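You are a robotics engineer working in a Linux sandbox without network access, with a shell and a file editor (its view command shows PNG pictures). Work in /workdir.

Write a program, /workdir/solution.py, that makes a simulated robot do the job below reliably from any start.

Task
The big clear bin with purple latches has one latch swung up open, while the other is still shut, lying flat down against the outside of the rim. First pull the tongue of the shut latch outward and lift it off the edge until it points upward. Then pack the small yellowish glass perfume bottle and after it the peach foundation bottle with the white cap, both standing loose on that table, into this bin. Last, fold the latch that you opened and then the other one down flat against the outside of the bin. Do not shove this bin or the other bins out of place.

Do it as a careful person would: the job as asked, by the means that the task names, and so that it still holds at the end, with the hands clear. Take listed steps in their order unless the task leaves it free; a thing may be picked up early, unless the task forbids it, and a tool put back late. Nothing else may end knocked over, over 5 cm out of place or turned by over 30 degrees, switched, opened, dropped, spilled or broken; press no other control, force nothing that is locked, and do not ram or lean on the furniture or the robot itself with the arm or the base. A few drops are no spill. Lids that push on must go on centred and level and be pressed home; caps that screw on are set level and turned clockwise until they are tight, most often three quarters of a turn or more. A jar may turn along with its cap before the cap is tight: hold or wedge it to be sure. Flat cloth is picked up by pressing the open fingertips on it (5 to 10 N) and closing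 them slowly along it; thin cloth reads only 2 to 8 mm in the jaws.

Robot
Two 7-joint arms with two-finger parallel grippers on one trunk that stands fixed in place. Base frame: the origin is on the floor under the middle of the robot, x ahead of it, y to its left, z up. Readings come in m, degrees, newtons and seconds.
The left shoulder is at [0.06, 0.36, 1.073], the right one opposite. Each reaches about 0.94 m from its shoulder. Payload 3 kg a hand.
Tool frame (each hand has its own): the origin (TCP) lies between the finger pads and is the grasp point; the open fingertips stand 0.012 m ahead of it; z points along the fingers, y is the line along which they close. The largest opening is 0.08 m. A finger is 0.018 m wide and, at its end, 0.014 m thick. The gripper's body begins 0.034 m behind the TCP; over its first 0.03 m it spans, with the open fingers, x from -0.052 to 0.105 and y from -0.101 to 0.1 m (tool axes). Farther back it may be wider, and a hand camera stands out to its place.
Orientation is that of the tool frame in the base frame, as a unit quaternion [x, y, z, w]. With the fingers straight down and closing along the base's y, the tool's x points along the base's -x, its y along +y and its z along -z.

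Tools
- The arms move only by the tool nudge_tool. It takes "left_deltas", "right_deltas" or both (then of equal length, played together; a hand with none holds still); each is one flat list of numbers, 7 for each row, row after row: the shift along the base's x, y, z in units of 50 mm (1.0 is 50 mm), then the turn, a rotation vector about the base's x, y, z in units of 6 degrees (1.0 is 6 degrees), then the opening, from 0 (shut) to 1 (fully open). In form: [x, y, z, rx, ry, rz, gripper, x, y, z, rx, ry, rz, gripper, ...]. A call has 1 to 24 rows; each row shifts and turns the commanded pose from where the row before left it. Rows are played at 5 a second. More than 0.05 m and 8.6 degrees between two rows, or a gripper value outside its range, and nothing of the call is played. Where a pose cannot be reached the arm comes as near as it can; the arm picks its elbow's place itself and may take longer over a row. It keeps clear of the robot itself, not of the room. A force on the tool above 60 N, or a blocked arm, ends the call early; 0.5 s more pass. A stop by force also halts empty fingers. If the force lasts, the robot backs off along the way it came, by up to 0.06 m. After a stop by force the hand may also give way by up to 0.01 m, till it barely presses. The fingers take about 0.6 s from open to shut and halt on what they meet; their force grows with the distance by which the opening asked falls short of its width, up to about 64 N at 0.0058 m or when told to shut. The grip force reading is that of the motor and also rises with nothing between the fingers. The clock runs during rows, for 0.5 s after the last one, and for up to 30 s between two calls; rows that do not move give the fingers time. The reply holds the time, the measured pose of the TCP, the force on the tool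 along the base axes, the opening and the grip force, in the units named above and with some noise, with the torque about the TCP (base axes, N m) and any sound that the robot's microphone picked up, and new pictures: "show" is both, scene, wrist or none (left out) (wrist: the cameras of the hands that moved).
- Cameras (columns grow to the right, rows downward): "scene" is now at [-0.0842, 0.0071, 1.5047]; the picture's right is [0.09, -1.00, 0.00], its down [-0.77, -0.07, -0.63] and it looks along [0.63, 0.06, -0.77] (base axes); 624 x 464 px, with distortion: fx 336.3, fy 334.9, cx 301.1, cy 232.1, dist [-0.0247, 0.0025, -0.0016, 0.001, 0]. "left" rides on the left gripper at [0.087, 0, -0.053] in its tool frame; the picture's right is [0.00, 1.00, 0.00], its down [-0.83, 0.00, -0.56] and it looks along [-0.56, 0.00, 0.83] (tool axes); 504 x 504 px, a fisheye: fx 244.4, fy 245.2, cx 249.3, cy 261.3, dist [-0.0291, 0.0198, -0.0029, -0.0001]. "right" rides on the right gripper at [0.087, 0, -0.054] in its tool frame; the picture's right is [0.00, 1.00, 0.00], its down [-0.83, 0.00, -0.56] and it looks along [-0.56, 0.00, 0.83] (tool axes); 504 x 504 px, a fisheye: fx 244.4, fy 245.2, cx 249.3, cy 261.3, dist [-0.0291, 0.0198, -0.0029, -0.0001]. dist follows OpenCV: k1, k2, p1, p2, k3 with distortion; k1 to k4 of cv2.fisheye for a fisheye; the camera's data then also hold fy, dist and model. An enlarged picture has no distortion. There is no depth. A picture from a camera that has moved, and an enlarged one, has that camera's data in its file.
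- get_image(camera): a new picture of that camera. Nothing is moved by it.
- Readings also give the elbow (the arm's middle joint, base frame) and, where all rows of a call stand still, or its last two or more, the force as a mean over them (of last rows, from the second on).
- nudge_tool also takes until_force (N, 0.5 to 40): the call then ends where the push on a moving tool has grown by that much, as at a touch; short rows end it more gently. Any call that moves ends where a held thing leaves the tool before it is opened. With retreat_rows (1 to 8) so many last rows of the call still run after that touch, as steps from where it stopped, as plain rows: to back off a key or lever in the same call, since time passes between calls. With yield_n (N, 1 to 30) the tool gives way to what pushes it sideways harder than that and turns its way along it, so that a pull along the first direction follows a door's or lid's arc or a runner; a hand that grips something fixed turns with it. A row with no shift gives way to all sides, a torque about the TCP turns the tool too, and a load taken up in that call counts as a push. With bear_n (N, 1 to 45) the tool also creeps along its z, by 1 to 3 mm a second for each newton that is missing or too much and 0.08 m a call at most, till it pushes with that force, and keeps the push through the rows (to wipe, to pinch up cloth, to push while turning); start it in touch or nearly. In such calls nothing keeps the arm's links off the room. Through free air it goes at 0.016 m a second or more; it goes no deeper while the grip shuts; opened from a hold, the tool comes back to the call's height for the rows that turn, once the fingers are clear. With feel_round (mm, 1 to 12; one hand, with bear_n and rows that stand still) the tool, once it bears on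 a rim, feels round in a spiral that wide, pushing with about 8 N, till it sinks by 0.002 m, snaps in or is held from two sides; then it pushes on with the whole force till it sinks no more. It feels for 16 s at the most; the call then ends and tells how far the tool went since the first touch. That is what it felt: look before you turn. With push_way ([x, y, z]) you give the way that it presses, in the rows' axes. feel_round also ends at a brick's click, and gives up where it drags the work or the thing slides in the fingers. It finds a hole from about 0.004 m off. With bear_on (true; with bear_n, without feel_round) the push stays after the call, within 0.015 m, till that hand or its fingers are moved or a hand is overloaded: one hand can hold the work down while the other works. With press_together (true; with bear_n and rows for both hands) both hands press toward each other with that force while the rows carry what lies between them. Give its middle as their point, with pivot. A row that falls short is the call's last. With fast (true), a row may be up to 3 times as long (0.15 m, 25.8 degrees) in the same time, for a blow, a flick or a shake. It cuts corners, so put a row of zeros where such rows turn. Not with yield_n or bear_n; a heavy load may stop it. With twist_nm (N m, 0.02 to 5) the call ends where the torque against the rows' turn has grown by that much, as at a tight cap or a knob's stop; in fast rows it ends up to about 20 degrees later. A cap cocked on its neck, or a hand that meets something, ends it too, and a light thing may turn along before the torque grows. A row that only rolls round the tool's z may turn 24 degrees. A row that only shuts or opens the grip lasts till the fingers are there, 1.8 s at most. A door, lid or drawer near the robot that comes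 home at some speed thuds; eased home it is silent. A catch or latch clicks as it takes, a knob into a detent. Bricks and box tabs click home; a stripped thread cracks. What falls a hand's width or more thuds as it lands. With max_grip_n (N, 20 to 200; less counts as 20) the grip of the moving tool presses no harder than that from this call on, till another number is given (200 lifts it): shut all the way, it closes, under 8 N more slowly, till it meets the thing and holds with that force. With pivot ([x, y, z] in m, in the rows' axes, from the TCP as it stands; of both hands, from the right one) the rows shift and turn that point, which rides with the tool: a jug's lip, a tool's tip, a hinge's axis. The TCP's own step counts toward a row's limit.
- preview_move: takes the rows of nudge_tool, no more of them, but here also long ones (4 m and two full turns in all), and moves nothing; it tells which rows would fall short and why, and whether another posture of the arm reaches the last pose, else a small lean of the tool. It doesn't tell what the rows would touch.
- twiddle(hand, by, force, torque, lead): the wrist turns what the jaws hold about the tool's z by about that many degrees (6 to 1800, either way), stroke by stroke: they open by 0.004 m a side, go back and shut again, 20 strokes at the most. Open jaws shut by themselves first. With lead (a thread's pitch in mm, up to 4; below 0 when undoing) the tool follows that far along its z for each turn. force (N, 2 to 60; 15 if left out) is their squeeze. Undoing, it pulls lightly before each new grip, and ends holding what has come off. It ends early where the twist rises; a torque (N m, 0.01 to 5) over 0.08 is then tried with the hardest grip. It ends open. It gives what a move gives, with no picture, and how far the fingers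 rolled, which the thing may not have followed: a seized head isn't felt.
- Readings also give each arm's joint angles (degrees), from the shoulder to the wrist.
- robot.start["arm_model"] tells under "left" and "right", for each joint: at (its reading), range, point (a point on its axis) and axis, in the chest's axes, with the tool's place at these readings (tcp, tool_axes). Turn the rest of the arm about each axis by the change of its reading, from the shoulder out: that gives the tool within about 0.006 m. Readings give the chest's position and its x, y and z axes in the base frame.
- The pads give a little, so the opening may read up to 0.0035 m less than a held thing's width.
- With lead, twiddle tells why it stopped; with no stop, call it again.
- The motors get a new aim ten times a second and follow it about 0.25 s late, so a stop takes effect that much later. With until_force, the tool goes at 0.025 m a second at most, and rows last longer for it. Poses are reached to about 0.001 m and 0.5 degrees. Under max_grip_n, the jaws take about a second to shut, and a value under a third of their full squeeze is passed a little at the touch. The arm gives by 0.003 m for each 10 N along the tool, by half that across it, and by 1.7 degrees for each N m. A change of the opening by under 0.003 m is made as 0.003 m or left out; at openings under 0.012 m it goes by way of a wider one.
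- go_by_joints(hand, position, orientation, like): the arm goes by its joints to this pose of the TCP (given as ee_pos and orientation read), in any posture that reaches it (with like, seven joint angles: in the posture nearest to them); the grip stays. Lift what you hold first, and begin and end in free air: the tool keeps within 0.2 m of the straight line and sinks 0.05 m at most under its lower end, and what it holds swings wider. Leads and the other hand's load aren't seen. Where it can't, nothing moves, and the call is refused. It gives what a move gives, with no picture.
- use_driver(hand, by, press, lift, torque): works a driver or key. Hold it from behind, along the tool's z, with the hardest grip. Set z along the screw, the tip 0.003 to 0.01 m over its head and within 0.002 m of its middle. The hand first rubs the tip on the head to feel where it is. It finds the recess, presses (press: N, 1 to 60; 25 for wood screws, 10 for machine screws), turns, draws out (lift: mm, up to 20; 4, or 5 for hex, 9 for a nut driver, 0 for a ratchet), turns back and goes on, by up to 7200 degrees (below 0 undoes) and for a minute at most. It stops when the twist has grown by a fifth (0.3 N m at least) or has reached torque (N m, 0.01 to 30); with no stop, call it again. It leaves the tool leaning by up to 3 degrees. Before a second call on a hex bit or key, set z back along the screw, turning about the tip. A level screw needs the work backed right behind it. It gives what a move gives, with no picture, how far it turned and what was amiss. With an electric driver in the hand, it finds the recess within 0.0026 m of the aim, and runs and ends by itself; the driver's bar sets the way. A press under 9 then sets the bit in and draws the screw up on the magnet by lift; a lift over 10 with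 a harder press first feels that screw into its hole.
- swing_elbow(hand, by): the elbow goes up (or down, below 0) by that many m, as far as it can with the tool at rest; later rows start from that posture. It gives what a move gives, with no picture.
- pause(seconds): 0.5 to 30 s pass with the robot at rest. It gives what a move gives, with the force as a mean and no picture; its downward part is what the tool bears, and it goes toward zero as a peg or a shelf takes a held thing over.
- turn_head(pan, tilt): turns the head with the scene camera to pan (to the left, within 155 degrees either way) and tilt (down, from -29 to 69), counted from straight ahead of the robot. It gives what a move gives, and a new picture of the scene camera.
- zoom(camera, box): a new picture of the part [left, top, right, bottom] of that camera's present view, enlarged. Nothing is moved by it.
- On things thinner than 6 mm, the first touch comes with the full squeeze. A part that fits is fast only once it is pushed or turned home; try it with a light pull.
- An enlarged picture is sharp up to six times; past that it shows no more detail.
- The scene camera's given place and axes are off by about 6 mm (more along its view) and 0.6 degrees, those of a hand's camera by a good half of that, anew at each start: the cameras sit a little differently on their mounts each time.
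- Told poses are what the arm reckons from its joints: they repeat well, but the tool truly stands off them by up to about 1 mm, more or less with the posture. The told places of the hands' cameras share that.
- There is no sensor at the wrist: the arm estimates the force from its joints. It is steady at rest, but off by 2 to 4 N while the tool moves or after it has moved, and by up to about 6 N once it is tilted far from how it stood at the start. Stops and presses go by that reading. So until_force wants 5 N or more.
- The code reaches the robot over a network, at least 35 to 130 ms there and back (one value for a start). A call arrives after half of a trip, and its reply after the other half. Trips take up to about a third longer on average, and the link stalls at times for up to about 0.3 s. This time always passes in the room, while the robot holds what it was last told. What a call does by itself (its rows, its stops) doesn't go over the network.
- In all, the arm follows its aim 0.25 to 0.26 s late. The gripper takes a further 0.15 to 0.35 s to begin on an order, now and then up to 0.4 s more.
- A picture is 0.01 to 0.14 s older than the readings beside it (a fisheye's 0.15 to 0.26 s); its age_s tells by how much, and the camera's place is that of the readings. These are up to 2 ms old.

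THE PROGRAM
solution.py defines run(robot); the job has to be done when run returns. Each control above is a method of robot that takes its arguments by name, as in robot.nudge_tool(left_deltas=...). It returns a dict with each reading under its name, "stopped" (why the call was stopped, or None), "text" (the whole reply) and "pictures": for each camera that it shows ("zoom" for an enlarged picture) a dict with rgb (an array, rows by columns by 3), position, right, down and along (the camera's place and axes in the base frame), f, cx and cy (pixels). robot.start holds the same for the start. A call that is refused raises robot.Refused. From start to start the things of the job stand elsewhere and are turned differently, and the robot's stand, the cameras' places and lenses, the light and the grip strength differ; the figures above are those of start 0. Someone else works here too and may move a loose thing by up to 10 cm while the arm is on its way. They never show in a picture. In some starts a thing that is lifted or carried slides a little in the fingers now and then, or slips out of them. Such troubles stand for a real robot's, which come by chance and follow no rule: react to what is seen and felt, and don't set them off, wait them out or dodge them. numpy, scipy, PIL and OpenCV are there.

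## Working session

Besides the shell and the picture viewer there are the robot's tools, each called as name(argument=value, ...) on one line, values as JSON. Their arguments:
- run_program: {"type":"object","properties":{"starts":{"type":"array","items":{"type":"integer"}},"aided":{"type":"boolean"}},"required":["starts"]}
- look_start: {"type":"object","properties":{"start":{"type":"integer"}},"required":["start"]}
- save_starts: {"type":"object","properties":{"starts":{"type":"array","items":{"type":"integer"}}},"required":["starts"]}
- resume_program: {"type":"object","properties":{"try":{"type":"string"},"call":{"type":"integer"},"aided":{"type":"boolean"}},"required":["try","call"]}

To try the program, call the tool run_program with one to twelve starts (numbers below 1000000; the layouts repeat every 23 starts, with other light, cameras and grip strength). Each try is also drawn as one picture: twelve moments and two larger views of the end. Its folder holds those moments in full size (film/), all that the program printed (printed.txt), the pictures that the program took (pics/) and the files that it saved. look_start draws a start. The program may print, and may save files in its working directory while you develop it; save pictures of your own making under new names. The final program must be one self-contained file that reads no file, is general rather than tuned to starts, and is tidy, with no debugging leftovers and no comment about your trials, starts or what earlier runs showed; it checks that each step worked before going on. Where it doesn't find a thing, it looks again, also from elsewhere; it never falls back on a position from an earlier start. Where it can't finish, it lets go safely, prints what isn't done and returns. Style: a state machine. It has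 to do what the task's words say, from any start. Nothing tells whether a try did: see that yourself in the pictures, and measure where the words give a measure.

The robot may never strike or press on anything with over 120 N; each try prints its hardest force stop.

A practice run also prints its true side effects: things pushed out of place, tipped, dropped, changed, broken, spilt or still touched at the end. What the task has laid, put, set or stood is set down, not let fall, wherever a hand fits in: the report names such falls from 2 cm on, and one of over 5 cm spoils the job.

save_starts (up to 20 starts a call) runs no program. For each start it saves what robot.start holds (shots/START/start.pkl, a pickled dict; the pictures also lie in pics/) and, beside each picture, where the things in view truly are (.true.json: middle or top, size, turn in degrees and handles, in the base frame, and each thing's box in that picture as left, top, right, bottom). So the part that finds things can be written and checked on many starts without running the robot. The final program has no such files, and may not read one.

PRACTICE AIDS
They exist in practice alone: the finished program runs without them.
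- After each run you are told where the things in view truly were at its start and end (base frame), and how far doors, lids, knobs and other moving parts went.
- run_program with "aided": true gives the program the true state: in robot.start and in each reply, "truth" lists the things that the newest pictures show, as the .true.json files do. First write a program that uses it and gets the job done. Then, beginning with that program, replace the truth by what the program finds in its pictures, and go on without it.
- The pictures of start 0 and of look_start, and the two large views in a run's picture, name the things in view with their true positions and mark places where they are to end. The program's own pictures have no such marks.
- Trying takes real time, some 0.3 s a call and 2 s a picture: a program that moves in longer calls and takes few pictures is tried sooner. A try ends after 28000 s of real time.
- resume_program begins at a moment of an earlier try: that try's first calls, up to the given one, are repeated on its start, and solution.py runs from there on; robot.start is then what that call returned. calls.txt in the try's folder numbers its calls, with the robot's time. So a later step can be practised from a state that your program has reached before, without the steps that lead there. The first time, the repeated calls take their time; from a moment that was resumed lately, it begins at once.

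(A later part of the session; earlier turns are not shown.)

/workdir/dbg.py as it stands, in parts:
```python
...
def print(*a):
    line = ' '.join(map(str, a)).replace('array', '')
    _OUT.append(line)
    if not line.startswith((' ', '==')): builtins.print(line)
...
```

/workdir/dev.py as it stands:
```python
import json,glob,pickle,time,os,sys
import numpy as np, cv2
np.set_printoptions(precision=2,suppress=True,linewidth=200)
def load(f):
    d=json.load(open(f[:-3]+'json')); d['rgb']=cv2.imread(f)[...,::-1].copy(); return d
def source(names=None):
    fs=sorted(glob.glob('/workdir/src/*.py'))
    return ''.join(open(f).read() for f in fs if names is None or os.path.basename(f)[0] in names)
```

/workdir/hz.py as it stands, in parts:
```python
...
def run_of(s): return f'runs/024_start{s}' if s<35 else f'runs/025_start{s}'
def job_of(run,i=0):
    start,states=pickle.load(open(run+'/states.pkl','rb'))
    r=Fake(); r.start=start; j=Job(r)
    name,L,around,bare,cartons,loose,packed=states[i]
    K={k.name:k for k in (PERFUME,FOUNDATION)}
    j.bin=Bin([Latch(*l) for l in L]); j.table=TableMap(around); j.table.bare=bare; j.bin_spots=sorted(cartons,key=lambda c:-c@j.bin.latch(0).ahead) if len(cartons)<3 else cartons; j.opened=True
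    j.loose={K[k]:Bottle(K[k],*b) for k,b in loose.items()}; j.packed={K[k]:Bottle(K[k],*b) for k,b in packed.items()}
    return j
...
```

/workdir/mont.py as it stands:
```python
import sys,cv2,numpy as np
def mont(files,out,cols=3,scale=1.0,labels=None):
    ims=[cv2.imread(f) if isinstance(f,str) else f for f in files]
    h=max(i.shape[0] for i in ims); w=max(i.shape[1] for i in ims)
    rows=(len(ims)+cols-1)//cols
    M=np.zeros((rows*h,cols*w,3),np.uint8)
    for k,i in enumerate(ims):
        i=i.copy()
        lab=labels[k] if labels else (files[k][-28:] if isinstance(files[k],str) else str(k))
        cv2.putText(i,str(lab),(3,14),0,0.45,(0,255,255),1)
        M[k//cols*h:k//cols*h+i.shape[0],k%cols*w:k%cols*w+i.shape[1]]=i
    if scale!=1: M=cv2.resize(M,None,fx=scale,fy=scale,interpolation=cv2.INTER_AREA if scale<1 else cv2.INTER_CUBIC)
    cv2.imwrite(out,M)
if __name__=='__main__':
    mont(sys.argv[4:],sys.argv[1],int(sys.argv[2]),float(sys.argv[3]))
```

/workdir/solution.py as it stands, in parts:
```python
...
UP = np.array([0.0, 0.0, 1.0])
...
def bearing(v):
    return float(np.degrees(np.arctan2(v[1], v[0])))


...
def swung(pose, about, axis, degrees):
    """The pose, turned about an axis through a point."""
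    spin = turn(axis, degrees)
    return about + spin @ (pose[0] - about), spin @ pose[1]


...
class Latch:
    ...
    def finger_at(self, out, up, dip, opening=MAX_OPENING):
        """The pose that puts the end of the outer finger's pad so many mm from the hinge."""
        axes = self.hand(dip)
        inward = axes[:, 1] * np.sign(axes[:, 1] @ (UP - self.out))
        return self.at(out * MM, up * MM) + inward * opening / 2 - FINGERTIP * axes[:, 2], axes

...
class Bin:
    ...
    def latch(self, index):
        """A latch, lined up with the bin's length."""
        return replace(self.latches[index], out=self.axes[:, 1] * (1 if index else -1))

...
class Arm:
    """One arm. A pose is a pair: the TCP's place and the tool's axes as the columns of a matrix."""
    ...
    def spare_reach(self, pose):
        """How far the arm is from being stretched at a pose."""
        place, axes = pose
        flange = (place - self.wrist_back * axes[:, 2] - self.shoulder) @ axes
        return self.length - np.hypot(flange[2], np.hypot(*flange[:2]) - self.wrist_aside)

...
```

```bash
cd /workdir && cat src/c_latch.py; for d in runs/033_*; do echo $d; sed -n '/== fold_latch/,$p' $d/trace.txt | grep -E "g [0-9]{2} " | cut -c1-150| head -4; done
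```

```text
# ---------------------------------------------------------------- finding the latches

@dataclass
class Latch:
    hinge: np.ndarray    # middle of the hinge
    out: np.ndarray      # level, away from the bin
    angle: float         # 0: shut, hanging down; 180: open, pointing up

    @property
    def ahead(self):
        """Along the hinge, away from the robot."""
        along = np.cross(self.out, UP)
        return along if along @ self.hinge > 0 else -along

    def at(self, out, up):
        return self.hinge + out * self.out + up * UP

    def tongue(self, radius, angle=None):
        angle = np.radians(self.angle if angle is None else angle)
        return self.at(radius * np.sin(angle), -radius * np.cos(angle))

    def hand(self, dip):
        """Tool axes that point at the bin, `dip` degrees under the level, the camera along the hinge."""
        z = -np.cos(np.radians(dip)) * self.out - np.sin(np.radians(dip)) * UP
        return np.column_stack([-self.ahead, np.cross(z, -self.ahead), z])

    def view(self, dip, swing):
        """A pose that shows the latch; `swing` turns the camera to the outside of the bin."""
        axes = turn(np.cross(-self.ahead, self.out), swing) @ self.hand(dip)
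        return self.hinge - 0.075 * axes[:, 2] + 0.06 * np.cos(np.radians(dip)) * UP, axes

    def finger_at(self, out, up, dip, opening=MAX_OPENING):
        """The pose that puts the end of the outer finger's pad so many mm from the hinge."""
        axes = self.hand(dip)
        inward = axes[:, 1] * np.sign(axes[:, 1] @ (UP - self.out))
        return self.at(out * MM, up * MM) + inward * opening / 2 - FINGERTIP * axes[:, 2], axes

    def readings(self):
        """The latch, and the same outline read end for end if a latch can stand so."""
        other = Latch(self.tongue(TONGUE_LENGTH - BARREL_RADIUS), self.out, (self.angle + 270) % 360 - 90)
        return [self, other] if abs(other.angle - 90) < 110 else [self]

    def hull(self):
        a = np.linspace(0, 2 * np.pi, 12, endpoint=False)[:, None]
        ring = np.cos(a) * self.out + np.sin(a) * UP
        section = np.vstack([self.hinge + BARREL_RADIUS * ring,
                             self.tongue(TONGUE_LENGTH - TONGUE_RADIUS) + TONGUE_RADIUS * ring])
        side = LATCH_HALF_WIDTH * np.cross(self.out, UP)
        return np.vstack([section - side, section + side])


def purple_layer(picture):
    """How purple each pixel is, against the picture's overall colour cast."""
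    tints, cast = picture.tints(), np.log(picture.cast())
    red, blue = tints[..., 0] - cast[0], tints[..., 1] - cast[2]
    return np.minimum(red, blue) - 0.5 * np.maximum(red - 2 * blue, 0)


def find_latch_pair(pictures):
    """Rough places of two purple things a bin's length apart, or None."""
    eyes, rays, weights, owners = [], [], [], []
    for index, picture in enumerate(pictures):
        purple = purple_layer(picture)
        parts = [(np.sum(purple[part] - 0.1), part) for part in blobs(purple > 0.13, 10)]
        for strength, part in sorted(parts, key=lambda item: -item[0])[:8]:
            ray = picture.rays(centroid(part))[0]
            if ray[2] < -0.2:
                eyes.append(picture.eye)
                rays.append(ray)
                weights.append(min(1.0, np.sqrt(strength / 15)))
                owners.append(index)
    if len(rays) < 3:
        return None
    eyes, rays, weights, owners = map(np.array, (eyes, rays, weights, owners))
    best, pair = 1.5, None
    for z in np.arange(0.75, 1.1, 0.004):
        points = eyes + rays * ((z - eyes[:, 2]) / rays[:, 2])[:, None]
        apart = np.linalg.norm(points[:, None] - points[None], axis=2)
        votes = weights * np.exp(-(apart / 0.025) ** 2)
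        middles = votes @ points / votes.sum(1)[:, None]
        support = sum(votes[:, owners == index].max(1) for index in set(owners))
        support = support * (np.linalg.norm(level(middles), axis=1) < 1.2)
        span = np.linalg.norm(middles[:, None] - middles[None], axis=2)
        score = 2 * np.sqrt(np.outer(support, support)) * np.exp(-((span - HINGE_SPAN) / 0.03) ** 2)
        i, j = np.unravel_index(np.argmax(score), score.shape)
        if score[i, j] > best:
            best, pair = score[i, j], (middles[i], middles[j])
    return pair


def latch_outline(picture, near, least_purple):
    """Camera-frame rays around the largest purple patch that lies toward a point, or None."""
    purple = purple_layer(picture)
    patches = cv2.morphologyEx((purple > least_purple).astype(np.uint8), cv2.MORPH_OPEN, np.ones((3, 3)))
    parts = blobs(cv2.morphologyEx(patches, cv2.MORPH_CLOSE, np.ones((7, 7))), 150)
    parts = [part for part in parts if np.percentile(purple[part], 90) > 0.2
             and np.linalg.norm(np.cross(picture.rays(centroid(part))[0], near - picture.eye)) < 0.08]
    if not parts:
        return None
    part = max(parts, key=lambda p: purple[p].sum())
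    red, green, blue = cv2.split(cv2.GaussianBlur(picture.rgb, (0, 0), 0.8) / picture.cast())
    chroma = (red + blue) / 2 - green
    chroma *= cv2.dilate(part.astype(np.uint8), np.ones((3, 3))) / np.median(chroma[part])
    fine = cv2.resize(chroma, None, fx=3, fy=3) > 0.5
    fine = cv2.morphologyEx(fine.astype(np.uint8), cv2.MORPH_OPEN, np.ones((5, 5)))
    if not fine.any():
        return None
    return picture.local_rays((cv2.convexHull(cv2.findNonZero(fine)) - 1) / 3)


def fit_latch(sightings, guess, height_doubt, mount, calibrate):
    """Fit the latch's hull to its outlines in some pictures; with `calibrate` the camera's mount too.

    Outline and hull are compared by how far they extend in each of many directions.
    Returns the latch, the mount and each picture's typical misfit in pixels.
    """
    a = np.linspace(0, 2 * np.pi, 24, endpoint=False)
    views = []
    for picture, rays in sightings:
        along = unit(rays.mean(0))
        first = np.linalg.svd(rays - rays @ along[:, None] * along)[2][0]
        fan = np.outer(first, np.cos(a)) + np.outer(np.cross(along, first), np.sin(a))
        views.append((picture, along, fan, (rays @ fan / (rays @ along)[:, None]).max(0)))

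    def unpack(x):
        latch = Latch(guess.hinge + x[:3] * MM, heading(bearing(guess.out) + x[3]), x[4])
        return latch, np.concatenate([x[6:9] * MM, np.radians(x[9:12])]) if calibrate else mount

    def misfit(x):
        latch, trial = unpack(x)
        hull, errors = latch.hull(), []
        for picture, along, fan, extent in views:
            eye, axes = picture.pose(trial)
            rays = (hull - eye) @ axes
            errors.append(((rays @ fan / (rays @ along)[:, None]).max(0) - extent) * picture.focal[0] + x[5])
        return np.array(errors)

    def cost(x):
        return np.concatenate([*misfit(x), x[:3] / 100, [x[3] / 20, x[5]], x[6:9] / 2, x[9:12] / 0.2])

    extra = np.concatenate([mount[:3] / MM, np.degrees(mount[3:])]) if calibrate else []
    fits = [least_squares(cost, np.concatenate([[0, 0, 0, 0, angle, 0], extra]), loss='soft_l1', max_nfev=40)
            for angle in (0.0, 90.0, 180.0)]
    x = min(fits, key=lambda fit: (abs(fit.x[2]) * MM > height_doubt, fit.cost)).x
    return *unpack(x), np.abs(misfit(x)).mean(1)


def measure_latch(pictures, guess, height_doubt, mount, calibrate):
    """The latch and the camera's mount, from those pictures that agree on them.

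    Glare pales the latch and pink things lie behind it, so more than one limit of purple is tried.
    """
    for least_purple in (0.12, 0.06, 0.18):
        sightings = [(picture, latch_outline(picture, guess.hinge, least_purple)) for picture in pictures]
        sightings = [(picture, rays) for picture, rays in sightings if rays is not None]
        while len(sightings) >= (4 if calibrate else 2):
            latch, fitted, misfits = fit_latch(sightings, guess, height_doubt, mount, calibrate)
            if misfits.max() < 1.3 and abs(latch.hinge[2] - guess.hinge[2]) < height_doubt:
                return latch, fitted
            sightings.pop(int(np.argmax(misfits)))
    raise Trouble('the latch is not seen clearly')
runs/033_start2300
    right True [ 0.703 -0.119  0.896] to [ 0.703 -0.119  0.898] lean 0 w 16.2 [-3.1  0.2  3.4] tq 0.46 g 41 None 
    left True [0.71  0.242 0.898] to [0.71  0.242 0.899] lean 1 w 16.1 [-0.3  1.5  1.5] tq 0.40 g 42 None 
runs/033_start2301
    left True [0.72  0.082 0.911] to [0.72  0.083 0.911] lean 0 w 19.5 [ 2.1 -2.  -0.5] tq 0.21 g 20 None 
    left True [0.72  0.083 0.911] to [0.72  0.084 0.911] lean 0 w 19.5 [ 0.6 -0.6 -0.1] tq 0.23 g 20 None 
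    left True [0.72  0.084 0.91 ] to [0.72  0.084 0.91 ] lean 1 w 19.4 [ 0.3 -1.9  0. ] tq 0.25 g 20 None 
    left True [0.72  0.084 0.91 ] to [0.72  0.085 0.911] lean 0 w 19.7 [-0.8  2.3 -0.2] tq 0.29 g 20 None 
runs/033_start2302
    right True [ 0.509 -0.424  0.914] to [ 0.508 -0.424  0.914] lean 1 w 16.1 [3.6 0.7 0.4] tq 0.31 g 38 None 
    right True [ 0.789 -0.196  0.915] to [ 0.79  -0.196  0.914] lean 1 w 16.4 [-2.9 -2.1  2.3] tq 0.38 g 37 None 
runs/033_start2303
    left True [0.719 0.113 0.895] to [0.718 0.113 0.894] lean 0 w 16.3 [0.3 0.5 0.5] tq 0.33 g 26 None 
    left True [0.72  0.475 0.895] to [0.72  0.475 0.896] lean 1 w 16.2 [ 1.2 -1.8 -1.2] tq 0.19 g 25 None 
runs/033_start2304
    left True [0.707 0.124 0.893] to [0.706 0.123 0.893] lean 1 w 16.2 [ 0.1  2.1 -0.7] tq 0.50 g 40 None 
    left True [0.665 0.482 0.893] to [0.664 0.483 0.894] lean 0 w 16.4 [ 2.4 -3.4  1.2] tq 0.38 g 39 None 
runs/033_start2306
    left True [0.703 0.05  0.894] to [0.704 0.049 0.895] lean 0 w 16.2 [-0.7  2.4 -0.6] tq 0.35 g 37 None 
    left True [0.718 0.41  0.895] to [0.719 0.411 0.895] lean 0 w 16.2 [-0.3 -1.7  0.8] tq 0.26 g 37 None 
runs/033_start2307
    left True [0.688 0.174 0.899] to [0.689 0.174 0.899] lean 0 w 16.1 [-1.9 -3.2  0.3] tq 0.43 g 55 None 
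    left True [0.655 0.534 0.899] to [0.655 0.534 0.899] lean 1 w 16.1 [-3.1 -0.8  2.4] tq 0.56 g 42 None 
runs/033_start2308
    left True [0.707 0.12  0.899] to [0.706 0.119 0.9  ] lean 0 w 16.1 [ 0.5  2.6 -0.1] tq 0.18 g 39 None 
    left True [0.6   0.466 0.9  ] to [0.6   0.466 0.901] lean 0 w 16.1 [-0.6  0.8 -1.7] tq 0.38 g 39 None 
runs/033_start2309
    left True [0.684 0.122 0.913] to [0.683 0.122 0.912] lean 1 w 16.0 [-0.6  4.6  0.5] tq 0.26 g 44 None 
    left True [0.707 0.484 0.912] to [0.706 0.484 0.913] lean 0 w 16.2 [-1.5 -2.2  1. ] tq 0.35 g 43 None 
runs/033_start2311
    left True [0.713 0.037 0.902] to [0.714 0.038 0.904] lean 1 w 16.0 [ 1.5 -1.6  0.9] tq 0.61 g 50 None 
    left True [0.736 0.396 0.905] to [0.736 0.396 0.905] lean 1 w 16.0 [-2.3 -0.8  1. ] tq 0.60 g 50 None 
runs/033_start2314
    left True [0.707 0.077 0.899] to [0.708 0.077 0.899] lean 0 w 16.2 [-0.9  1.7  1.1] tq 0.27 g 37 None 
    left True [0.704 0.439 0.898] to [0.703 0.44  0.899] lean 1 w 16.1 [-1.1 -1.5 -2.1] tq 0.70 g 36 None 
runs/033_start2320
    right True [ 0.688 -0.033  0.908] to [ 0.687 -0.032  0.908] lean 0 w 16.3 [ 0.8 -0.8  0.2] tq 0.27 g 39 None 
    left True [0.714 0.328 0.908] to [0.714 0.328 0.907] lean 0 w 16.1 [ 0.7 -3.4 -0.5] tq 0.28 g 40 None 
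```

```bash
cd /workdir && python3 -c "
import pickle
s,_=pickle.load(open('runs/033_start2301/states.pkl','rb'))
print(s.keys())
print(s['text'][:3000])
"; for d in runs/033_*; do echo $d $(grep -E "w 3[3-7]\.[0-9] " $d/trace.txt | grep -oE "^ +(left|right)|g [0-9]+ " | tr -d '\n' | cut -c1-150); done; grep -n "" runs/033_start2301/calls.txt | sed -n '1,5p'; ls runs/033_start2301 | head
```

```text
dict_keys(['stopped', 'text', 't', 'left_ee_pos', 'left_orientation', 'left_force', 'left_ft_torque', 'left_width', 'left_grip_force', 'left_joint angles', 'left_elbow', 'right_ee_pos', 'right_orientation', 'right_force', 'right_ft_torque', 'right_width', 'right_grip_force', 'right_joint angles', 'right_elbow', 'chest position', 'chest axes', 'head pan, tilt', 'pictures', 'arm_model'])
t: 0.0
left_ee_pos: [0.4627, 0.3861, 1.1645]
left_orientation: [0.0, 1.0, 0.0, 0.0]
left_force: [0.0, 0.0, 0.0]
left_ft_torque: [0.0, 0.0, 0.0]
left_width: 0.08
left_grip_force: 0.1
left_joint angles: [-1.3, -28.2, -2.0, 133.1, -1.0, 75.1, -2.8]
left_elbow: [-0.0171, 0.3611, 1.3901]
right_ee_pos: [0.5386, -0.0445, 1.2293]
right_orientation: [0.0, 1.0, 0.0, 0.0]
right_force: [0.0, 0.0, 0.0]
right_ft_torque: [0.0, 0.0, 0.0]
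right_width: 0.08
right_grip_force: 0.0
right_joint angles: [28.4, 2.4, 5.1, 92.3, -0.2, 85.3, 33.5]
right_elbow: [0.1398, -0.308, 1.3849]
chest position: [0.0, 0.0001, 1.073]
chest axes: [[1.0, 0.0, 0.0], [0.0, 1.0, 0.0], [0.0, 0.0, 1.0]]
head pan, tilt: [3.4, 43.8]
runs/033_start2300 rightg 33 rightg 32 rightg 33 rightg 33 rightg 33 rightg 33
runs/033_start2301 leftg 20 leftg 20 leftg 20 leftg 20 leftg 20 leftg 20
runs/033_start2302 rightg 30 rightg 31 rightg 31 rightg 32 rightg 32 rightg 33 rightg 32 rightg 33 rightg 32 rightg 33
runs/033_start2303 leftg 24 leftg 25 leftg 24 rightg 25 rightg 25 rightg 25 leftg 25 leftg 25 leftg 24
runs/033_start2304 leftg 31 rightg 30 rightg 30 rightg 30 rightg 31 rightg 28 rightg 29 leftg 31 rightg 30 rightg 30 rightg 3
runs/033_start2306 leftg 37 leftg 37 leftg 37 leftg 37 leftg 37 leftg 37
runs/033_start2307 leftg 34 leftg 33 leftg 34 leftg 33 rightg 32 rightg 34 rightg 34 rightg 34 leftg 33 leftg 33 leftg 32
runs/033_start2308 rightg 32 rightg 32 rightg 32 leftg 32 leftg 32 leftg 32 leftg 32 leftg 33 leftg 32
runs/033_start2309 rightg 33 rightg 33 rightg 33 leftg 34 leftg 34 leftg 34 leftg 34 leftg 34 leftg 34
runs/033_start2311 rightg 33 rightg 33 rightg 33 leftg 30 leftg 30 leftg 31 leftg 31 leftg 32 leftg 32
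runs/033_start2314 rightg 36 leftg 36 rightg 35 rightg 36 rightg 36 leftg 36 leftg 35 leftg 35
runs/033_start2320 rightg 31 rightg 30 rightg 30 rightg 30 leftg 32 leftg 31 leftg 32 rightg 31 rightg 30 rightg 31 leftg 31
1:1 4.4 s nudge_tool
2:2 4.5 s preview_move
3:3 5.3 s nudge_tool
4:4 8.3 s nudge_tool
5:5 8.3 s get_image
calls.txt
film
film.png
log.pkl
pics
printed.txt
solution.py
states.pkl
trace.txt
```

```bash
cd /workdir && awk '$2>410 && $2<462' runs/033_start2301/calls.txt | tr '\n' ';'; echo; cat e15.py | head -40; cat only_latch.py; cat ed.py; cat brief.py
```

```text
328 410.1 s preview_move;329 411.6 s nudge_tool;330 412.8 s nudge_tool;331 412.9 s get_image;332 414.2 s preview_move;333 414.9 s nudge_tool;334 417.9 s nudge_tool;335 418.0 s get_image;336 418.1 s preview_move;337 419.2 s nudge_tool;338 420.4 s nudge_tool;339 420.5 s get_image;340 420.6 s preview_move;341 421.9 s nudge_tool;342 423.1 s nudge_tool;343 423.2 s get_image;344 426.1 s nudge_tool;345 427.7 s nudge_tool;346 432.5 s nudge_tool;347 434.1 s nudge_tool;348 435.6 s nudge_tool;349 437.0 s nudge_tool;350 438.4 s nudge_tool;351 439.9 s nudge_tool;352 440.0 s preview_move;353 441.2 s nudge_tool;354 444.7 s nudge_tool;355 444.8 s get_image;356 444.9 s preview_move;357 446.1 s nudge_tool;358 447.2 s nudge_tool;359 447.3 s get_image;360 447.4 s preview_move;361 448.8 s nudge_tool;362 449.9 s nudge_tool;363 450.0 s get_image;364 452.9 s nudge_tool;365 454.5 s nudge_tool;366 459.3 s nudge_tool;367 460.6 s nudge_tool;

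np.set_printoptions(precision=1,suppress=True,linewidth=200)
def run(robot):
    A={s:Arm(robot,s) for s in ['left','right']}
    T={t['name']+str(t.get('now',0)>90):t for t in robot.start['truth'] if 'pivot' in t}
    Ls=sorted(T.values(),key=lambda t:t['now'])
    a,b=[np.array(t['pivot']) for t in Ls]
    L=Latch(a,unit(level(a-b)),0); arm=A['right']; left=A['left']
    for m in A.values(): m.go(*m.route(m.rest,1.1))
    B=np.column_stack([L.out,L.ahead,UP])
    F=lambda m:np.array(m.reply[m.side+'_force'])@B
    def Tq(m):
        t=np.array(m.reply[m.side+'_ft_torque'])+np.cross(m.pose[0]-at.hinge,m.reply[m.side+'_force']); return t@m.pose[1]*10
    at=replace(L,hinge=a); W=0.08; arm.opening=W
    P=lambda o,u,D:at.finger_at(o,u,D,W)
    def about(p,c,axis,deg): Q=turn(axis,deg); return c+Q@(p[0]-c),Q@p[1]
    arm.arrive(*arm.route(P(6,-41,55),a[2]+0.1)[:-1],P(12,-20,55),step=0.03)
    arm.go(P(-3,-41,55),P(-13,-41,55),P(-13,-38.5,66),step=0.004,swing=3,settle=3); print('in',F(arm),Tq(arm))
    p0=P(-13,-38.5,66); y=-np.cross(L.ahead,p0[1][:,2])
    for lam in (4,7,9,10,11,12,13,14,15):
        p=about(p0,at.tongue(0.022),y,lam); arm.go(p,swing=2,settle=3); print('lean',lam,(arm.pose[0]-p[0])@B*1000,F(arm),Tq(arm))
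        if abs(Tq(arm)[1])>7: break
    for th in (4,8,12,16,20):
        q=about(p,at.hinge,np.cross(L.out,UP),th); arm.go(q,swing=2,settle=3); print('roll',th,(arm.pose[0]-q[0])@B*1000,F(arm),Tq(arm))
    arm.go(about(p0,at.hinge,np.cross(L.out,UP),20),swing=3,settle=2)
    arm.go(P(-8,-41,55),step=0.004,swing=3,settle=2)
    for q in [(-9.6,-35.2),(-2.6,-33.2),(4,-27),(8,-17),(7,-8),(8,8),(5,14),(1,17)]:
        arm.go(P(*q,55),step=0.004,settle=2); print(q,F(arm))
    arm.go(P(30,30,55),step=0.01)
Job.to_pack = lambda self: []
def sub(path, old, new, count=1):
    path = path if '/' in path or path in ('dbg.py',) else [f for f in __import__('glob').glob('/workdir/src/*.py') if f.split('/')[-1][0] == path][0]
    s = open(path).read()
    assert s.count(old) >= 1, ('missing', old[:60])
    assert count is None or s.count(old) == count, ('count', s.count(old), old[:60])
    open(path, 'w').write(s.replace(old, new))
def between(path, start, end, new):
    path = [f for f in __import__('glob').glob('/workdir/src/*.py') if f.split('/')[-1][0] == path][0]
    s = open(path).read(); i = s.index(start); j = len(s) if end is None else s.index(end, i)
    open(path, 'w').write(s[:i] + new + s[j:])
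import sys,re,glob
for f in sorted(sum((glob.glob(f'runs/{a}*/trace.txt') for a in sys.argv[1:]),[])):
    out=[]; st=None
    for l in open(f):
        l=l.rstrip()
        if l.startswith('=='):
            st=l.split()[1]
            if st in('rake','set_aside','stow'): out.append(st.upper())
        elif l.startswith('   find') and st=='pick':
            m=re.match(r'\s+find (\w)\w+ (\d) \((\d), \(\[(.*?)\]\)\) ([\d.]+) \[(?:\(\[(.*?)\]\))?',l)
            if not m: out.append(l.strip()); continue
            e=max(abs(float(x)) for x in m[6].split(',')) if m[6] else -1
            if m[2]!='1' or e>6 or float(m[5])<0.3: out.append('%s%s%s(%s)%s%s'%(m[1],'|' if m[3]=='1' else '_','' if m[2]!='1' else 'h',','.join('%.0f'%(1000*float(x)) for x in m[4].split(',')[:2]),m[5][1:],' e%d'%e if e>4 else ''))
        elif 'DROP' in l or 'PUSHED' in l: out.append(l.split()[0])
        elif not l.startswith(' '): out.append('!'+l.replace('the ','').replace(' bottle','')[:38])
    print(f.split('/')[1],' '.join(out),'cannot=%d'%open(f).read().count('cannot'))
```

```bash
cd /workdir && cat > e16.py <<'EOF'

np.set_printoptions(precision=1,suppress=True,linewidth=200)
def run(robot):
    A={s:Arm(robot,s) for s in ['left','right']} if 'pictures' in robot.start and 'left' in robot.start['pictures'] else None
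    r=robot.start
    def show(n,r):
        print(n,'w %.1f g %.1f'%(r['left_width']*1000,r['left_grip_force']),np.array(r['left_force']),np.array(r['left_ee_pos'])*1000,[t['now'] for t in r.get('truth',[]) if 'pivot' in t], r['text'][r['text'].find('ound')-1:][:40] if 'ound' in r['text'] else '')
    show('start',r)
    r=robot.nudge_tool(left_deltas=[0,0,0,0,0,0,0]*3,max_grip_n=200); show('shut200',r)
    r=robot.pause(seconds=3); show('wait',r)
    r=robot.nudge_tool(left_deltas=[0,0,0,0,0,0,0.8]*3); show('open',r)
    r=robot.nudge_tool(left_deltas=[0,0,0,0,0,0,0]*3); show('shut fast',r)
    for i in range(5):
        r=robot.nudge_tool(left_deltas=[0,0.02,0,0,0,0,0]+[0]*14); show('push',r)
EOF
cat src/*.py e16.py > solution.py
```

```text
(no output)
```

resume_program(try="033_start2301", call=346, aided=true)

```text
start 2301: the program ran to its end; ended at 447 s after 9 calls; force stops 0; side effects: bin latched is still touched; bin latched latch1 is still touched; picture: runs/034_start2301/film.png
truly, at the start (base frame, m): purple bin latch middle [0.72, 0.071, 0.918], turned to 0.0 degrees (shut 0.0, open 180.0); slim perfume bottle middle [0.638, 0.015, 0.794], turned -141.0 degrees; brow kit bin middle [0.707, 0.259, 0.839], turned 4.0 degrees; peach foundation bottle middle [0.599, -0.31, 0.808], turned 139.0 degrees; purple bin latch middle [0.693, 0.446, 0.934], turned to 180.0 degrees (shut 0.0, open 180.0); cream brow kit middle [0.662, 0.32, 0.795], turned 112.0 degrees; mascara bag middle [0.647, 0.338, 0.771], turned 95.0 degrees
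truly, at the end (base frame, m): purple bin latch middle [0.72, 0.079, 0.918], turned to 8.6 degrees (shut 0.0, open 180.0); slim perfume bottle middle [0.734, 0.32, 0.846], turned 156.0 degrees; brow kit bin middle [0.706, 0.268, 0.839], turned 4.0 degrees; peach foundation bottle middle [0.66, 0.326, 0.86], turned -23.0 degrees; purple bin latch middle [0.692, 0.456, 0.934], turned to 180.0 degrees (shut 0.0, open 180.0); navy brow kit middle [0.745, 0.182, 0.831], turned 113.0 degrees; mascara bag middle [0.766, 0.185, 0.807], turned 95.0 degrees; mascara bag middle [0.66, 0.178, 0.807], turned 91.0 degrees; mascara bag middle [0.767, 0.187, 0.771], turned 95.0 degrees; mascara bag middle [0.659, 0.18, 0.771], turned 94.0 degrees; blush lip balm middle [0.914, 0.145, 0.842], turned -4.0 degrees; blush lip balm middle [0.941, 0.117, 0.842], turned 166.0 degrees; peach lip balm middle [0.893, 0.139, 0.762], turned 2.0 degrees; lip balm bag middle [0.949, 0.119, 0.813], turned 3.0 degrees; cream brow kit middle [0.733, 0.322, 0.795], turned 115.0 degrees; lip balm bag middle [0.948, 0.119, 0.773], turned 2.0 degrees
truly, parts that move: purple bin latch turns from 0 (shut) to 180 (open) degrees: 0 at the start, 0 to 0 on the way, 0 at the end; purple bin latch turns from 0 (shut) to 180 (open) degrees: 180 at the start, 180 to 180 on the way, 180 at the end; purple bin latch turns from 0 (shut) to 180 (open) degrees: 0.1 at the start, 0.1 to 0.1 on the way, 0.1 at the end; purple bin latch turns from 0 (shut) to 180 (open) degrees: 180 at the start, 180 to 180 on the way, 180 at the end; purple bin latch turns from 0 (shut) to 180 (open) degrees: 28.5 at the start, 21.9 to 180 on the way, 21.9 at the end; purple bin latch turns from 0 (shut) to 180 (open) degrees: 180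 at the start, 180 to 180 on the way, 180 at the end; purple bin latch turns from 0 (shut) to 180 (open) degrees: 8.6 at the start, 8.6 to 11.8 on the way, 8.6 at the end; purple bin latch turns from 0 (shut) to 180 (open) degrees: 180 at the start, 180 to 180 on the way, 180 at the end
start w 33.8 g 0.0 [ 0.4  1.4 -0.6] [720.4  83.  911.1] [21.9, 180.0] 
shut200 w 19.5 g 19.5 [-0.1 -1.3  0.2] [720.   82.4 910.6] [8.6, 180.0] 
wait w 19.5 g 19.5 [ 0.  -1.3  0.2] [720.   82.5 910.6] [8.6, 180.0] 
open w 64.3 g 0.2 [ 0.6  2.  -0.3] [720.4  82.7 911.3] [11.8, 180.0] 
shut fast w 19.5 g 20.3 [-0.7  2.7 -0.4] [720.3  83.  911.2] [8.7, 180.0] 
push w 19.5 g 19.9 [ 0.8 -0.6 -0.4] [720.3  83.  911.2] [8.6, 180.0] 
push w 19.5 g 19.7 [ 1.5 -2.7 -0.4] [720.2  83.1 911.2] [8.6, 180.0] 
push w 19.5 g 20.4 [ 1.1 -2.4 -0.4] [720.2  83.2 911.2] [8.6, 180.0] 
push w 19.5 g 19.9 [-0.9 -3.7 -0.3] [720.   83.5 911.2] [8.5, 180.0] 
push w 19.4 g 19.8 [-0.2 -4.1 -0.1] [720.3  85.7 911.2] [8.6, 180.0]
```

```bash
cd /workdir && sed -n 1,40p t_plan.py; ls shots | head -30 | tr '\n' ' '
```

```text
from hz import *
import multiprocessing as mp
def describe(j,m,way):
    g=m.grip; tilt=np.degrees(np.arcsin(m.grasp[1][2,1])); P=j.planner(g.kind); r=P.room(g.arm,m.grasp)
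    return '%s%s a%.0f l%d r%.0f s%.0f g%.0f/%.0f h%.0f>%s'%(g.arm.side[0].upper(),'_^_'[g.points+1] if g.points else '',g.along*1000,g.lean,tilt,g.arm.swing_of(m.grasp),r[0]*1000,r[1]*1000,1000*(way[1][0][2]-j.bin.centre[2]),'bin%d'%np.argmin([np.linalg.norm(m.result.base-s) for s in j.bin_spots]) if j.bin.covers(m.result.middle) else '%.0f'%(1000*((m.result.middle-j.bin.latch(0).hinge)@j.bin.latch(0).out)))
def play(j):
    out=[]
    for _ in range(9):
        if not j.to_pack(): return True,out
        k=j.to_pack()[0]; m=j.choose_move(j.loose[k],True)
        if m is None and k is PERFUME and np.linalg.norm(j.loose[k].middle-j.loose[FOUNDATION].middle)<0.15: k=FOUNDATION; m=j.choose_move(j.loose[k],False); out.append('OTHER')
        if m is None: return False,out+['FAIL '+k.name]
        out.append(describe(j,m,j.planner(k).carry(m.grip,m.grasp,m.target)))
        if j.bin.covers(m.result.middle): j.packed[k]=m.result; del j.loose[k]
        else: j.loose[k]=m.result
    return False,out
Job.use=lambda self,arm:arm
def one(s):
    j=job_of(run_of(s),1 if s<35 and s!=28 else 0); t=time.time(); ok,out=play(j); return '%d %.1fs '%(s-23,time.time()-t)+' | '.join(out)
if __name__=='__main__':
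    with mp.Pool(2) as P: print('\n'.join(P.map(one,range(23,46))))
0 1 10 11 12 13 14 15 16 17 18 19 2 20 21 22 23 24 25 3 4 5 6 7 8 9 
```

```bash
cd /workdir && cat src/*.py > solution.py && cat > t_brace.py <<'EOF'
from solution import *
import pickle,glob,re
class R:
    def __init__(s,st): s.start=st
def load(n):
    f=sorted(glob.glob(f'runs/02[45]_start{n}/states.pkl'))
    return f
import hz
for s in range(23,46):
    j=hz.job_of(hz.run_of(s),1 if s<35 and s!=28 else 0)
    out=[]
    L=sorted([j.bin.latch(0),j.bin.latch(1)],key=lambda l:-l.hinge[1])
    for arm,l in zip(j.arms,L):
        r=[]
        for along in (0.03,0.09):
            at=replace(l,hinge=l.hinge-along*l.ahead)
            for lean in (0,20):
                best=max((arm.spare_reach(swung(at.finger_at(-4,-18,d),at.hinge,np.cross(-UP,l.ahead),lean)),d) for d in (45,55,70,85))
                r.append('%4.0f/%d'%(best[0]*1000,best[1]))
        out.append('%s (%.2f %.2f) out %4.0f %s'%(arm.side[0],*l.hinge[:2],bearing(l.out),' '.join(r)))
    print(s-23,' | '.join(out))
EOF
OMP_NUM_THREADS=1 python3 t_brace.py
```

```text
0 l (0.71 0.25) out   89  184/45  243/70  244/45  303/55 | r (0.70 -0.12) out  -91  186/45  234/45  244/45  291/45
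1 l (0.69 0.45) out   94  196/85  263/85  256/85  323/85 | r (0.72 0.07) out  -86   96/45  138/45  151/45  191/45
2 l (0.79 -0.18) out   40  -70/85   -4/85  -11/85   54/85 | r (0.50 -0.43) out -140  448/45  480/45  496/45  522/45
3 l (0.72 0.48) out   90  169/85  235/85  229/85  294/85 | r (0.72 0.10) out  -90   87/45  123/45  138/45  172/45
4 l (0.66 0.48) out   96  220/85  286/85  280/85  346/85 | r (0.70 0.11) out  -84   85/45  126/45  139/45  178/45
5 l (0.69 0.50) out   95  188/85  254/85  247/85  314/85 | r (0.73 0.13) out  -85   62/45  103/45  116/45  154/45
6 l (0.72 0.42) out   88  176/85  242/85  236/85  302/85 | r (0.70 0.04) out  -92  132/45  169/45  183/45  218/45
7 l (0.65 0.54) out   95  218/85  284/85  277/85  343/85 | r (0.69 0.17) out  -85   69/45  106/45  120/45  155/45
8 l (0.60 0.47) out  107  288/70  354/70  348/70  414/70 | r (0.71 0.12) out  -73   66/45  114/45  125/45  172/45
9 l (0.71 0.49) out   86  179/85  246/85  237/85  303/85 | r (0.68 0.11) out  -94  118/45  150/45  165/45  194/45
10 l (0.63 0.40) out   92  265/85  330/85  324/85  390/85 | r (0.64 0.02) out  -88  188/45  228/45  242/45  280/45
11 l (0.74 0.41) out   86  159/85  226/85  219/85  286/85 | r (0.71 0.03) out  -94  130/45  167/45  182/45  217/45
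12 l (0.78 0.37) out   86  116/85  183/85  176/85  243/85 | r (0.76 -0.00) out  -94  102/45  143/45  156/45  195/45
13 l (0.66 0.47) out   95  229/85  296/85  288/85  356/85 | r (0.69 0.10) out  -85  106/45  147/45  160/45  199/45
14 l (0.70 0.44) out   91  191/85  257/85  251/85  317/85 | r (0.71 0.07) out  -89  113/45  152/45  166/45  202/45
15 l (0.68 0.39) out   85  212/85  279/85  272/85  339/85 | r (0.65 0.01) out  -95  191/45  227/45  242/45  274/45
16 l (0.67 0.51) out   94  211/85  277/85  270/85  336/85 | r (0.69 0.13) out  -86   87/45  125/45  139/45  174/45
17 l (0.74 0.46) out   88  150/85  216/85  209/85  275/85 | r (0.73 0.08) out  -92   93/45  129/45  144/45  178/45
18 l (0.71 0.48) out   92  175/85  242/85  234/85  301/85 | r (0.72 0.10) out  -88   81/45  119/45  133/45  170/45
19 l (0.70 0.44) out   82  200/85  265/85  258/85  323/85 | r (0.64 0.07) out  -98  178/45  206/45  222/45  247/45
20 l (0.71 0.33) out   86  180/85  247/85  240/85  307/85 | r (0.69 -0.04) out  -94  184/45  224/45  238/45  276/45
21 l (0.66 0.49) out   86  226/85  293/85  284/85  350/85 | r (0.63 0.11) out  -94  157/45  187/45  202/45  229/45
22 l (0.67 0.44) out   79  221/85  286/85  278/85  343/85 | r (0.60 0.08) out -101  209/45  233/45  248/45  269/45
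```

```bash
cd /workdir && cat src/e_bin.py src/h_plan.py
```

```text
# ---------------------------------------------------------------- room for the hand

class Bin:
    """The big bin, placed by its latches: first the one that was shut, then the other."""

    def __init__(self, latches):
        self.latches = list(latches)

    @property
    def centre(self):
        """The middle of its floor, on the table."""
        return (self.latches[0].hinge + self.latches[1].hinge) / 2 - HINGE_HEIGHT * UP

    @property
    def axes(self):
        along = unit(level(self.latches[1].hinge - self.latches[0].hinge))
        return np.column_stack([np.cross(along, UP), along, UP])

    def latch(self, index):
        """A latch, lined up with the bin's length."""
        return replace(self.latches[index], out=self.axes[:, 1] * (1 if index else -1))

    def gap(self, points):
        """How far points are outside its rim, seen from above."""
        return (np.abs((points - self.centre) @ self.axes[:, :2]) - BIN_HALF).max(-1)

    def covers(self, points, margin=0.0):
        return self.gap(points) < margin

    def obstacles(self):
        """Points on the walls, outside and inside, and on the latches."""
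        square = np.linspace(-1, 1, 40)
        outline = np.array([(s, t)[::order] for s in square for t in (-1, 1) for order in (1, -1)])
        rings = [np.column_stack([outline * (BIN_HALF - inset), np.full(len(outline), RIM_HEIGHT - depth)])
                 for depth in np.arange(0, 0.17, 0.02) for inset in (0, RIM_WIDTH + 0.06 * depth)]
        tongues = [latch.tongue(radius) + along * latch.ahead for latch in self.latches
                   for radius in (0, TONGUE_LENGTH) for along in np.linspace(-1, 1, 10) * LATCH_HALF_WIDTH]
        return np.vstack([self.centre + np.vstack(rings) @ self.axes.T, tongues])


def bottle_obstacles(bottle):
    frame = np.linalg.svd(bottle.axis[None])[2]
    ring = bottle.kind.radius * heading(np.arange(0, 360, 45))[:, :2] @ frame[1:]
    return np.vstack([bottle.base + height * bottle.axis + ring for height in np.linspace(0, bottle.kind.height, 8)])


def hand_boxes():
    """The hand, opened for a bottle, as boxes in the tool's axes: from and to along x, y and z."""
    gap = BOTTLE_OPENING / 2
    boxes = [(-0.025, 0.025, -0.102, 0.102, -0.11, -0.034),     # body
             (-0.052, 0.105, -0.035, 0.035, -0.085, -0.046),    # camera and its counterweight
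             (-0.05, 0.05, -0.095, 0.095, -0.15, -0.107),       # flange
             (-0.11, 0.11, -0.11, 0.11, -0.28, -0.148)]         # wrist
    for sign in (-1, 1):
        boxes += [(-0.01, 0.01, *sorted([sign * gap, sign * (gap + 0.015)]), -0.01, FINGERTIP),
                  (-0.012, 0.012, *sorted([sign * gap, sign * (gap + 0.03)]), -0.034, -0.01)]
    return np.reshape(boxes, (-1, 3, 2))


def clearance(pose, points):
    """How far the hand at a pose is from the nearest of the points; below 0 if one is inside it."""
    place, axes = pose
    local, boxes = (points - place) @ axes, hand_boxes()
    local = local[((local > boxes.min((0, 2)) - 0.03) & (local < boxes.max((0, 2)) + 0.03)).all(1)]
    beyond = np.abs(local[:, None] - boxes.mean(2)) - np.ptp(boxes, axis=2) / 2
    distances = np.linalg.norm(np.maximum(beyond, 0), axis=2) + np.minimum(beyond.max(2), 0)
    return distances.min(initial=0.03)


# ---------------------------------------------------------------- planning the bottles' moves

SWINGS = sorted(range(-105, 151, 15), key=abs)
APPROACH = 0.05          # the hand comes down onto a bottle, and with one, from so far over it
SLIDE = 0.035            # how far a bottle may slide down in the fingers
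STROKE = 0.07            # how far a lying bottle is raked at a time
RAKE_POSTURES = (40, 0.039), (20, 0.022)     # the hand's lean, and the TCP's height over the table


@dataclass(frozen=True)
class Grip:
    """How a bottle sits in a hand, as it is when the bottle rests on something."""
    arm: Arm
    kind: Kind
    along: float         # from the bottle's base to the TCP
    lean: float
    points: int          # where the cap points: 0 up, 1 the way the camera looks, -1 back

    def pose(self, spot, way):
        height = self.kind.radius + 0.002 if self.points else self.along
        return spot + height * UP, hand_down(way, self.lean)

    def bottle(self, spot, way):
        if not self.points:
            return Bottle(self.kind, spot, UP)
        return Bottle(self.kind, spot + self.kind.radius * UP - self.along * self.points * way, self.points * way)

    def spine(self, pose):
        """Points along the bottle's axis when the hand is at a pose."""
        spot, way = np.zeros(3), heading(0)
        (place, axes), bottle = self.pose(spot, way), self.bottle(spot, way)
        heights = np.linspace(self.kind.radius, self.kind.height - self.kind.radius, 5)
        return pose[0] + (bottle.base + np.outer(heights, bottle.axis) - place) @ axes @ pose[1].T


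@dataclass
class Move:
    """Take a bottle with the hand at one pose and set it down at another."""
    grip: Grip
    grasp: tuple
    target: tuple
    result: Bottle


@dataclass
class Stroke:
    """Rake a lying bottle: the shut fingertips go down behind it and are drawn back."""
    arm: Arm
    start: tuple
    back: np.ndarray

    @property
    def entry(self):
        """Where the hand comes down, clear of the rim that the bottle may lie under."""
        return shifted(self.start, RIM_OVERHANG * self.back + 0.03 * UP)


class Planner:
    """Works out how a loose bottle gets into the bin, one move at a time.

    A bottle goes in upright. So a lying one is stood up on the table first, after raking it into the open
    and turning it if need be; and one that the packing hand cannot take is first set where it can.
    """

    def __init__(self, arms, big_bin, table, bin_spots, others, blocked):
        self.arms, self.bin, self.table, self.blocked = arms, big_bin, table, blocked
        self.others = np.vstack([np.empty((0, 3)), *map(bottle_obstacles, others)])
        self.bin_spots = [spot for spot in bin_spots if self.gap_to_others(spot[None])[0] > 0.028]
        self.known = np.vstack([big_bin.obstacles(), self.others])
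        guessed = table.obstacles()
        self.guessed = guessed[~big_bin.covers(guessed, 0.03)]
        self.stowings, self.waysides = {}, {}

    def gap_to_others(self, spots):
        return cdist(spots[:, :2], self.others[:, :2]).min(1, initial=1.0)

    def all_grasps(self, arm, bottle):
        """Grips, each with the pose that takes it and how awkward that is. The jaws straighten a twist."""
        kind = bottle.kind
        if bottle.standing:
            for along, twist, lean, swing in product(kind.grips, (0, -12, 12), (0, 12, 24, 40), SWINGS):
                grip, way = Grip(arm, kind, along, lean, 0), arm.toward(bottle.base, swing)
                pose = grip.pose(bottle.base, way)
                awkward = 600 * (along - kind.grips[0]) + 0.6 * abs(twist) + 0.4 * lean + 0.03 * abs(swing)
                yield grip, swung(pose, pose[0], way, twist), awkward
            return
        for twist, points, lean, along in product((0, -25, 25), (1, -1), (-45, -20, 0, 20),
                                                  (kind.grips[0], kind.height / 2, 0.025)):
            grip, way = Grip(arm, kind, along, lean, points), turn(UP, twist) @ (points * bottle.axis)
            spot = bottle.base + along * bottle.axis - kind.radius * UP
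            under_palm = kind.height - along if lean * points < 0 else along
            if abs(lean) * under_palm > 1.2 or (lean == -45 and way @ arm.toward(spot) > 0.3):
                continue
            pose = grip.pose(spot, way)
            if lean == -45 and points == 1:
                yield replace(grip, lean=45, points=0), pose, 0.3 * abs(twist)
            else:
                yield grip, pose, 40 + 0.3 * abs(twist) + 0.1 * abs(lean) + 100 * abs(along - kind.height / 2)

    def room(self, arm, pose):
        """The hand's gaps to what is known and to what is guessed; None if it cannot come down to the pose."""
        if not arm.reaches(pose, lifted(pose, APPROACH)):
            return None
        known = clearance(pose, self.known)
        return (known, clearance(pose, self.guessed)) if known > 0.005 else None

    def is_roomy(self, arm, pose):
        return min(self.room(arm, pose) or [0]) > 0.005

    def was_blocked(self, pose):
        return any(np.linalg.norm(level(pose[0] - stop[0])) < 0.02 and pose[0][2] < stop[0][2] + 0.002
                   and np.linalg.norm(spin_between(stop, pose)) < 20 for stop in self.blocked)

    def grasps(self, bottle):
        """Grips with their poses, the best first: those with room to spare, and those that may meet a bin."""
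        options = []
        for arm in self.arms:
            for grip, pose, awkward in self.all_grasps(arm, bottle):
                gaps = self.room(arm, pose)
                if gaps and not self.was_blocked(pose):
                    merit = min(gaps[0], 0.015) + 2 * min(gaps[1], 0.01) + min(arm.spare_reach(pose), 0.1) / 20
                    options.append((awkward * MM - merit, gaps[1] > 0, (grip, pose)))
        options.sort(key=lambda option: option[0])
        return [[grasp for _, clear, grasp in options if clear == wanted] for wanted in (True, False)]

    def set_downs(self, grip, spot):
        """Poses that rest the bottle on a spot, each with the bottle as it then is; the roomiest first."""
        options = []
        for swing in SWINGS:
            way = grip.arm.toward(spot, swing)
            pose = grip.pose(spot, way)
            gap = min(self.room(grip.arm, lifted(pose, 0.003)) or [0])
            if gap > 0.005:
                options.append((0.03 * MM * abs(swing) - min(gap, 0.02), (pose, grip.bottle(spot, way))))
        return [option for _, option in sorted(options, key=lambda option: option[0])]

    def into_bin(self, grip):
        if grip not in self.stowings:
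            firm = not grip.points and grip.along == grip.kind.grips[0] and grip.lean < 30
            options = (self.set_downs(grip, spot) for spot in self.bin_spots if firm)
            self.stowings[grip] = next(filter(None, options), [])[:3]
        return self.stowings[grip]

    def room_at(self, spots):
        """How far the bare table extends around each of the spots."""
        return np.min([self.table.at(self.table.room(), spots), self.gap_to_others(spots), self.bin.gap(spots)], axis=0)

    def free_spots(self):
        spots = self.table.cells[::2, ::2].reshape(-1, 3)
        return spots[self.room_at(spots) > 0.055]

    def comfort(self, spots, arms):
        """How well each of the spots suits one of the arms, for room and for reach."""
        spare = [max(arm.spare_reach((spot + 0.15 * UP, hand_down(arm.toward(spot)))) for arm in arms) for spot in spots]
        return np.minimum(self.room_at(spots), 0.14) + 2 * np.minimum(spare, 0.035)

    def is_further(self, bottle):
        """Whether a standing bottle can go straight into the bin, or a lying one be stood up."""
        return any((self.into_bin(grip) if bottle.standing else not grip.points) and self.is_roomy(arm, pose)
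                   and arm.spare_reach(lifted(pose, APPROACH)) > arm.REACH_MARGIN + 0.005
                   for arm in self.arms for grip, pose, awkward in self.all_grasps(arm, bottle)
                   if awkward < (13 if bottle.standing else 1))

    def onto_table(self, grip):
        """Set-downs on the table that bring the bottle further."""
        if grip not in self.waysides:
            spots = self.free_spots()
            packer = min(self.arms, key=lambda arm: np.linalg.norm(self.bin.centre - arm.shoulder))
            spots = spots[np.argsort(-self.comfort(spots, [grip.arm if grip.points else packer]))]
            options = (option for spot in spots[:60] for option in self.set_downs(grip, spot)[:15 if grip.points else 1]
                       if self.is_further(option[1]))
            self.waysides[grip] = list(islice(options, 3))
        return self.waysides[grip]

    def moves(self, bottle, pack=True):
        """Moves that bring a bottle further, the best first. Without `pack` it stays on the table."""
        clear, doubtful = self.grasps(bottle)
        for grasps in (clear, doubtful) if bottle.standing or not self.strokes(bottle) else [clear]:
            for destinations in (self.into_bin, self.onto_table)[0 if pack else 1:]:
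                for grip, grasp in grasps:
                    for target, result in destinations(grip):
                        yield Move(grip, grasp, target, result)

    def strokes(self, bottle):
        """Strokes that bring a lying bottle toward more room and reach, the best first."""
        foot = bottle.middle - bottle.kind.radius * UP
        sides = np.outer((1, -1), np.cross(bottle.axis, UP))
        back = sides[np.argmax(self.comfort(foot + STROKE * sides, self.arms) + self.room_at(foot + STROKE * sides))]
        options = []
        for arm, behind, along, veer, (lean, height) in product(
                self.arms, (0.033, 0.018, 0.003), (0, -0.035, 0.035), (0, -25, 25, -50, 50), RAKE_POSTURES):
            start = foot + along * bottle.axis - behind * back + height * UP, hand_down(turn(UP, veer) @ -back, lean)
            stroke = Stroke(arm, start, back)
            gaps = arm.reaches(start) and self.room(arm, stroke.entry)
            if gaps and not self.was_blocked(stroke.entry):
                merit = behind + 2 * min(gaps[1], 0.005) - 0.2 * abs(along) - 0.1 * MM * abs(veer) - 0.1 * height
                options.append((-merit, stroke))
        return [stroke for _, stroke in sorted(options, key=lambda option: option[0])]

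    def carry(self, grip, start, target):
        """Poses that carry a held bottle to just over its target, no higher than need be."""
        points = np.vstack([self.known, self.guessed])

        def is_clear(pose):
            spine = np.vstack([grip.spine(pose), grip.spine(lifted(pose, -SLIDE))])
            return (spine[:, 2].min() > self.bin.centre[2] + grip.kind.radius and clearance(pose, points) > 0.008
                    and cdist(spine, points).min() > grip.kind.radius + 0.008)

        above = lifted(target, APPROACH)
        for height in self.bin.centre[2] + np.arange(0.1, 0.35, 0.02):
            way = grip.arm.route(above, height, start)
            if all(is_clear(pose) for ends in zip(way, way[1:-1]) for pose in poses_between(*ends, 20)):
                break
        return way
```

```bash
cd /workdir && ls runs/033_start2301/pics | head -30 | tr '\n' ' '; python3 - <<'EOF'
import glob,cv2,numpy as np
fs=sorted(glob.glob('/workdir/runs/033_start2301/pics/*left.png'))[5:7]
print(fs)
ims=[cv2.resize(cv2.imread(f)[130:400,120:390],None,fx=2.5,fy=2.5,interpolation=cv2.INTER_CUBIC) for f in fs]
cv2.imwrite('/workdir/v/a.png',np.hstack(ims))
EOF
```

```text
000_left.json 000_left.png 000_right.json 000_right.png 000_scene.json 000_scene.png 006_left.json 006_left.png 011_left.json 011_left.png 015_left.json 015_left.png 020_left.json 020_left.png 024_left.json 024_left.png 029_left.json 029_left.png 036_right.json 036_right.png 040_right.json 040_right.png 045_right.json 045_right.png 049_right.json 049_right.png 054_right.json 054_right.png 058_right.json 058_right.png ['/workdir/runs/033_start2301/pics/024_left.png', '/workdir/runs/033_start2301/pics/029_left.png']
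```

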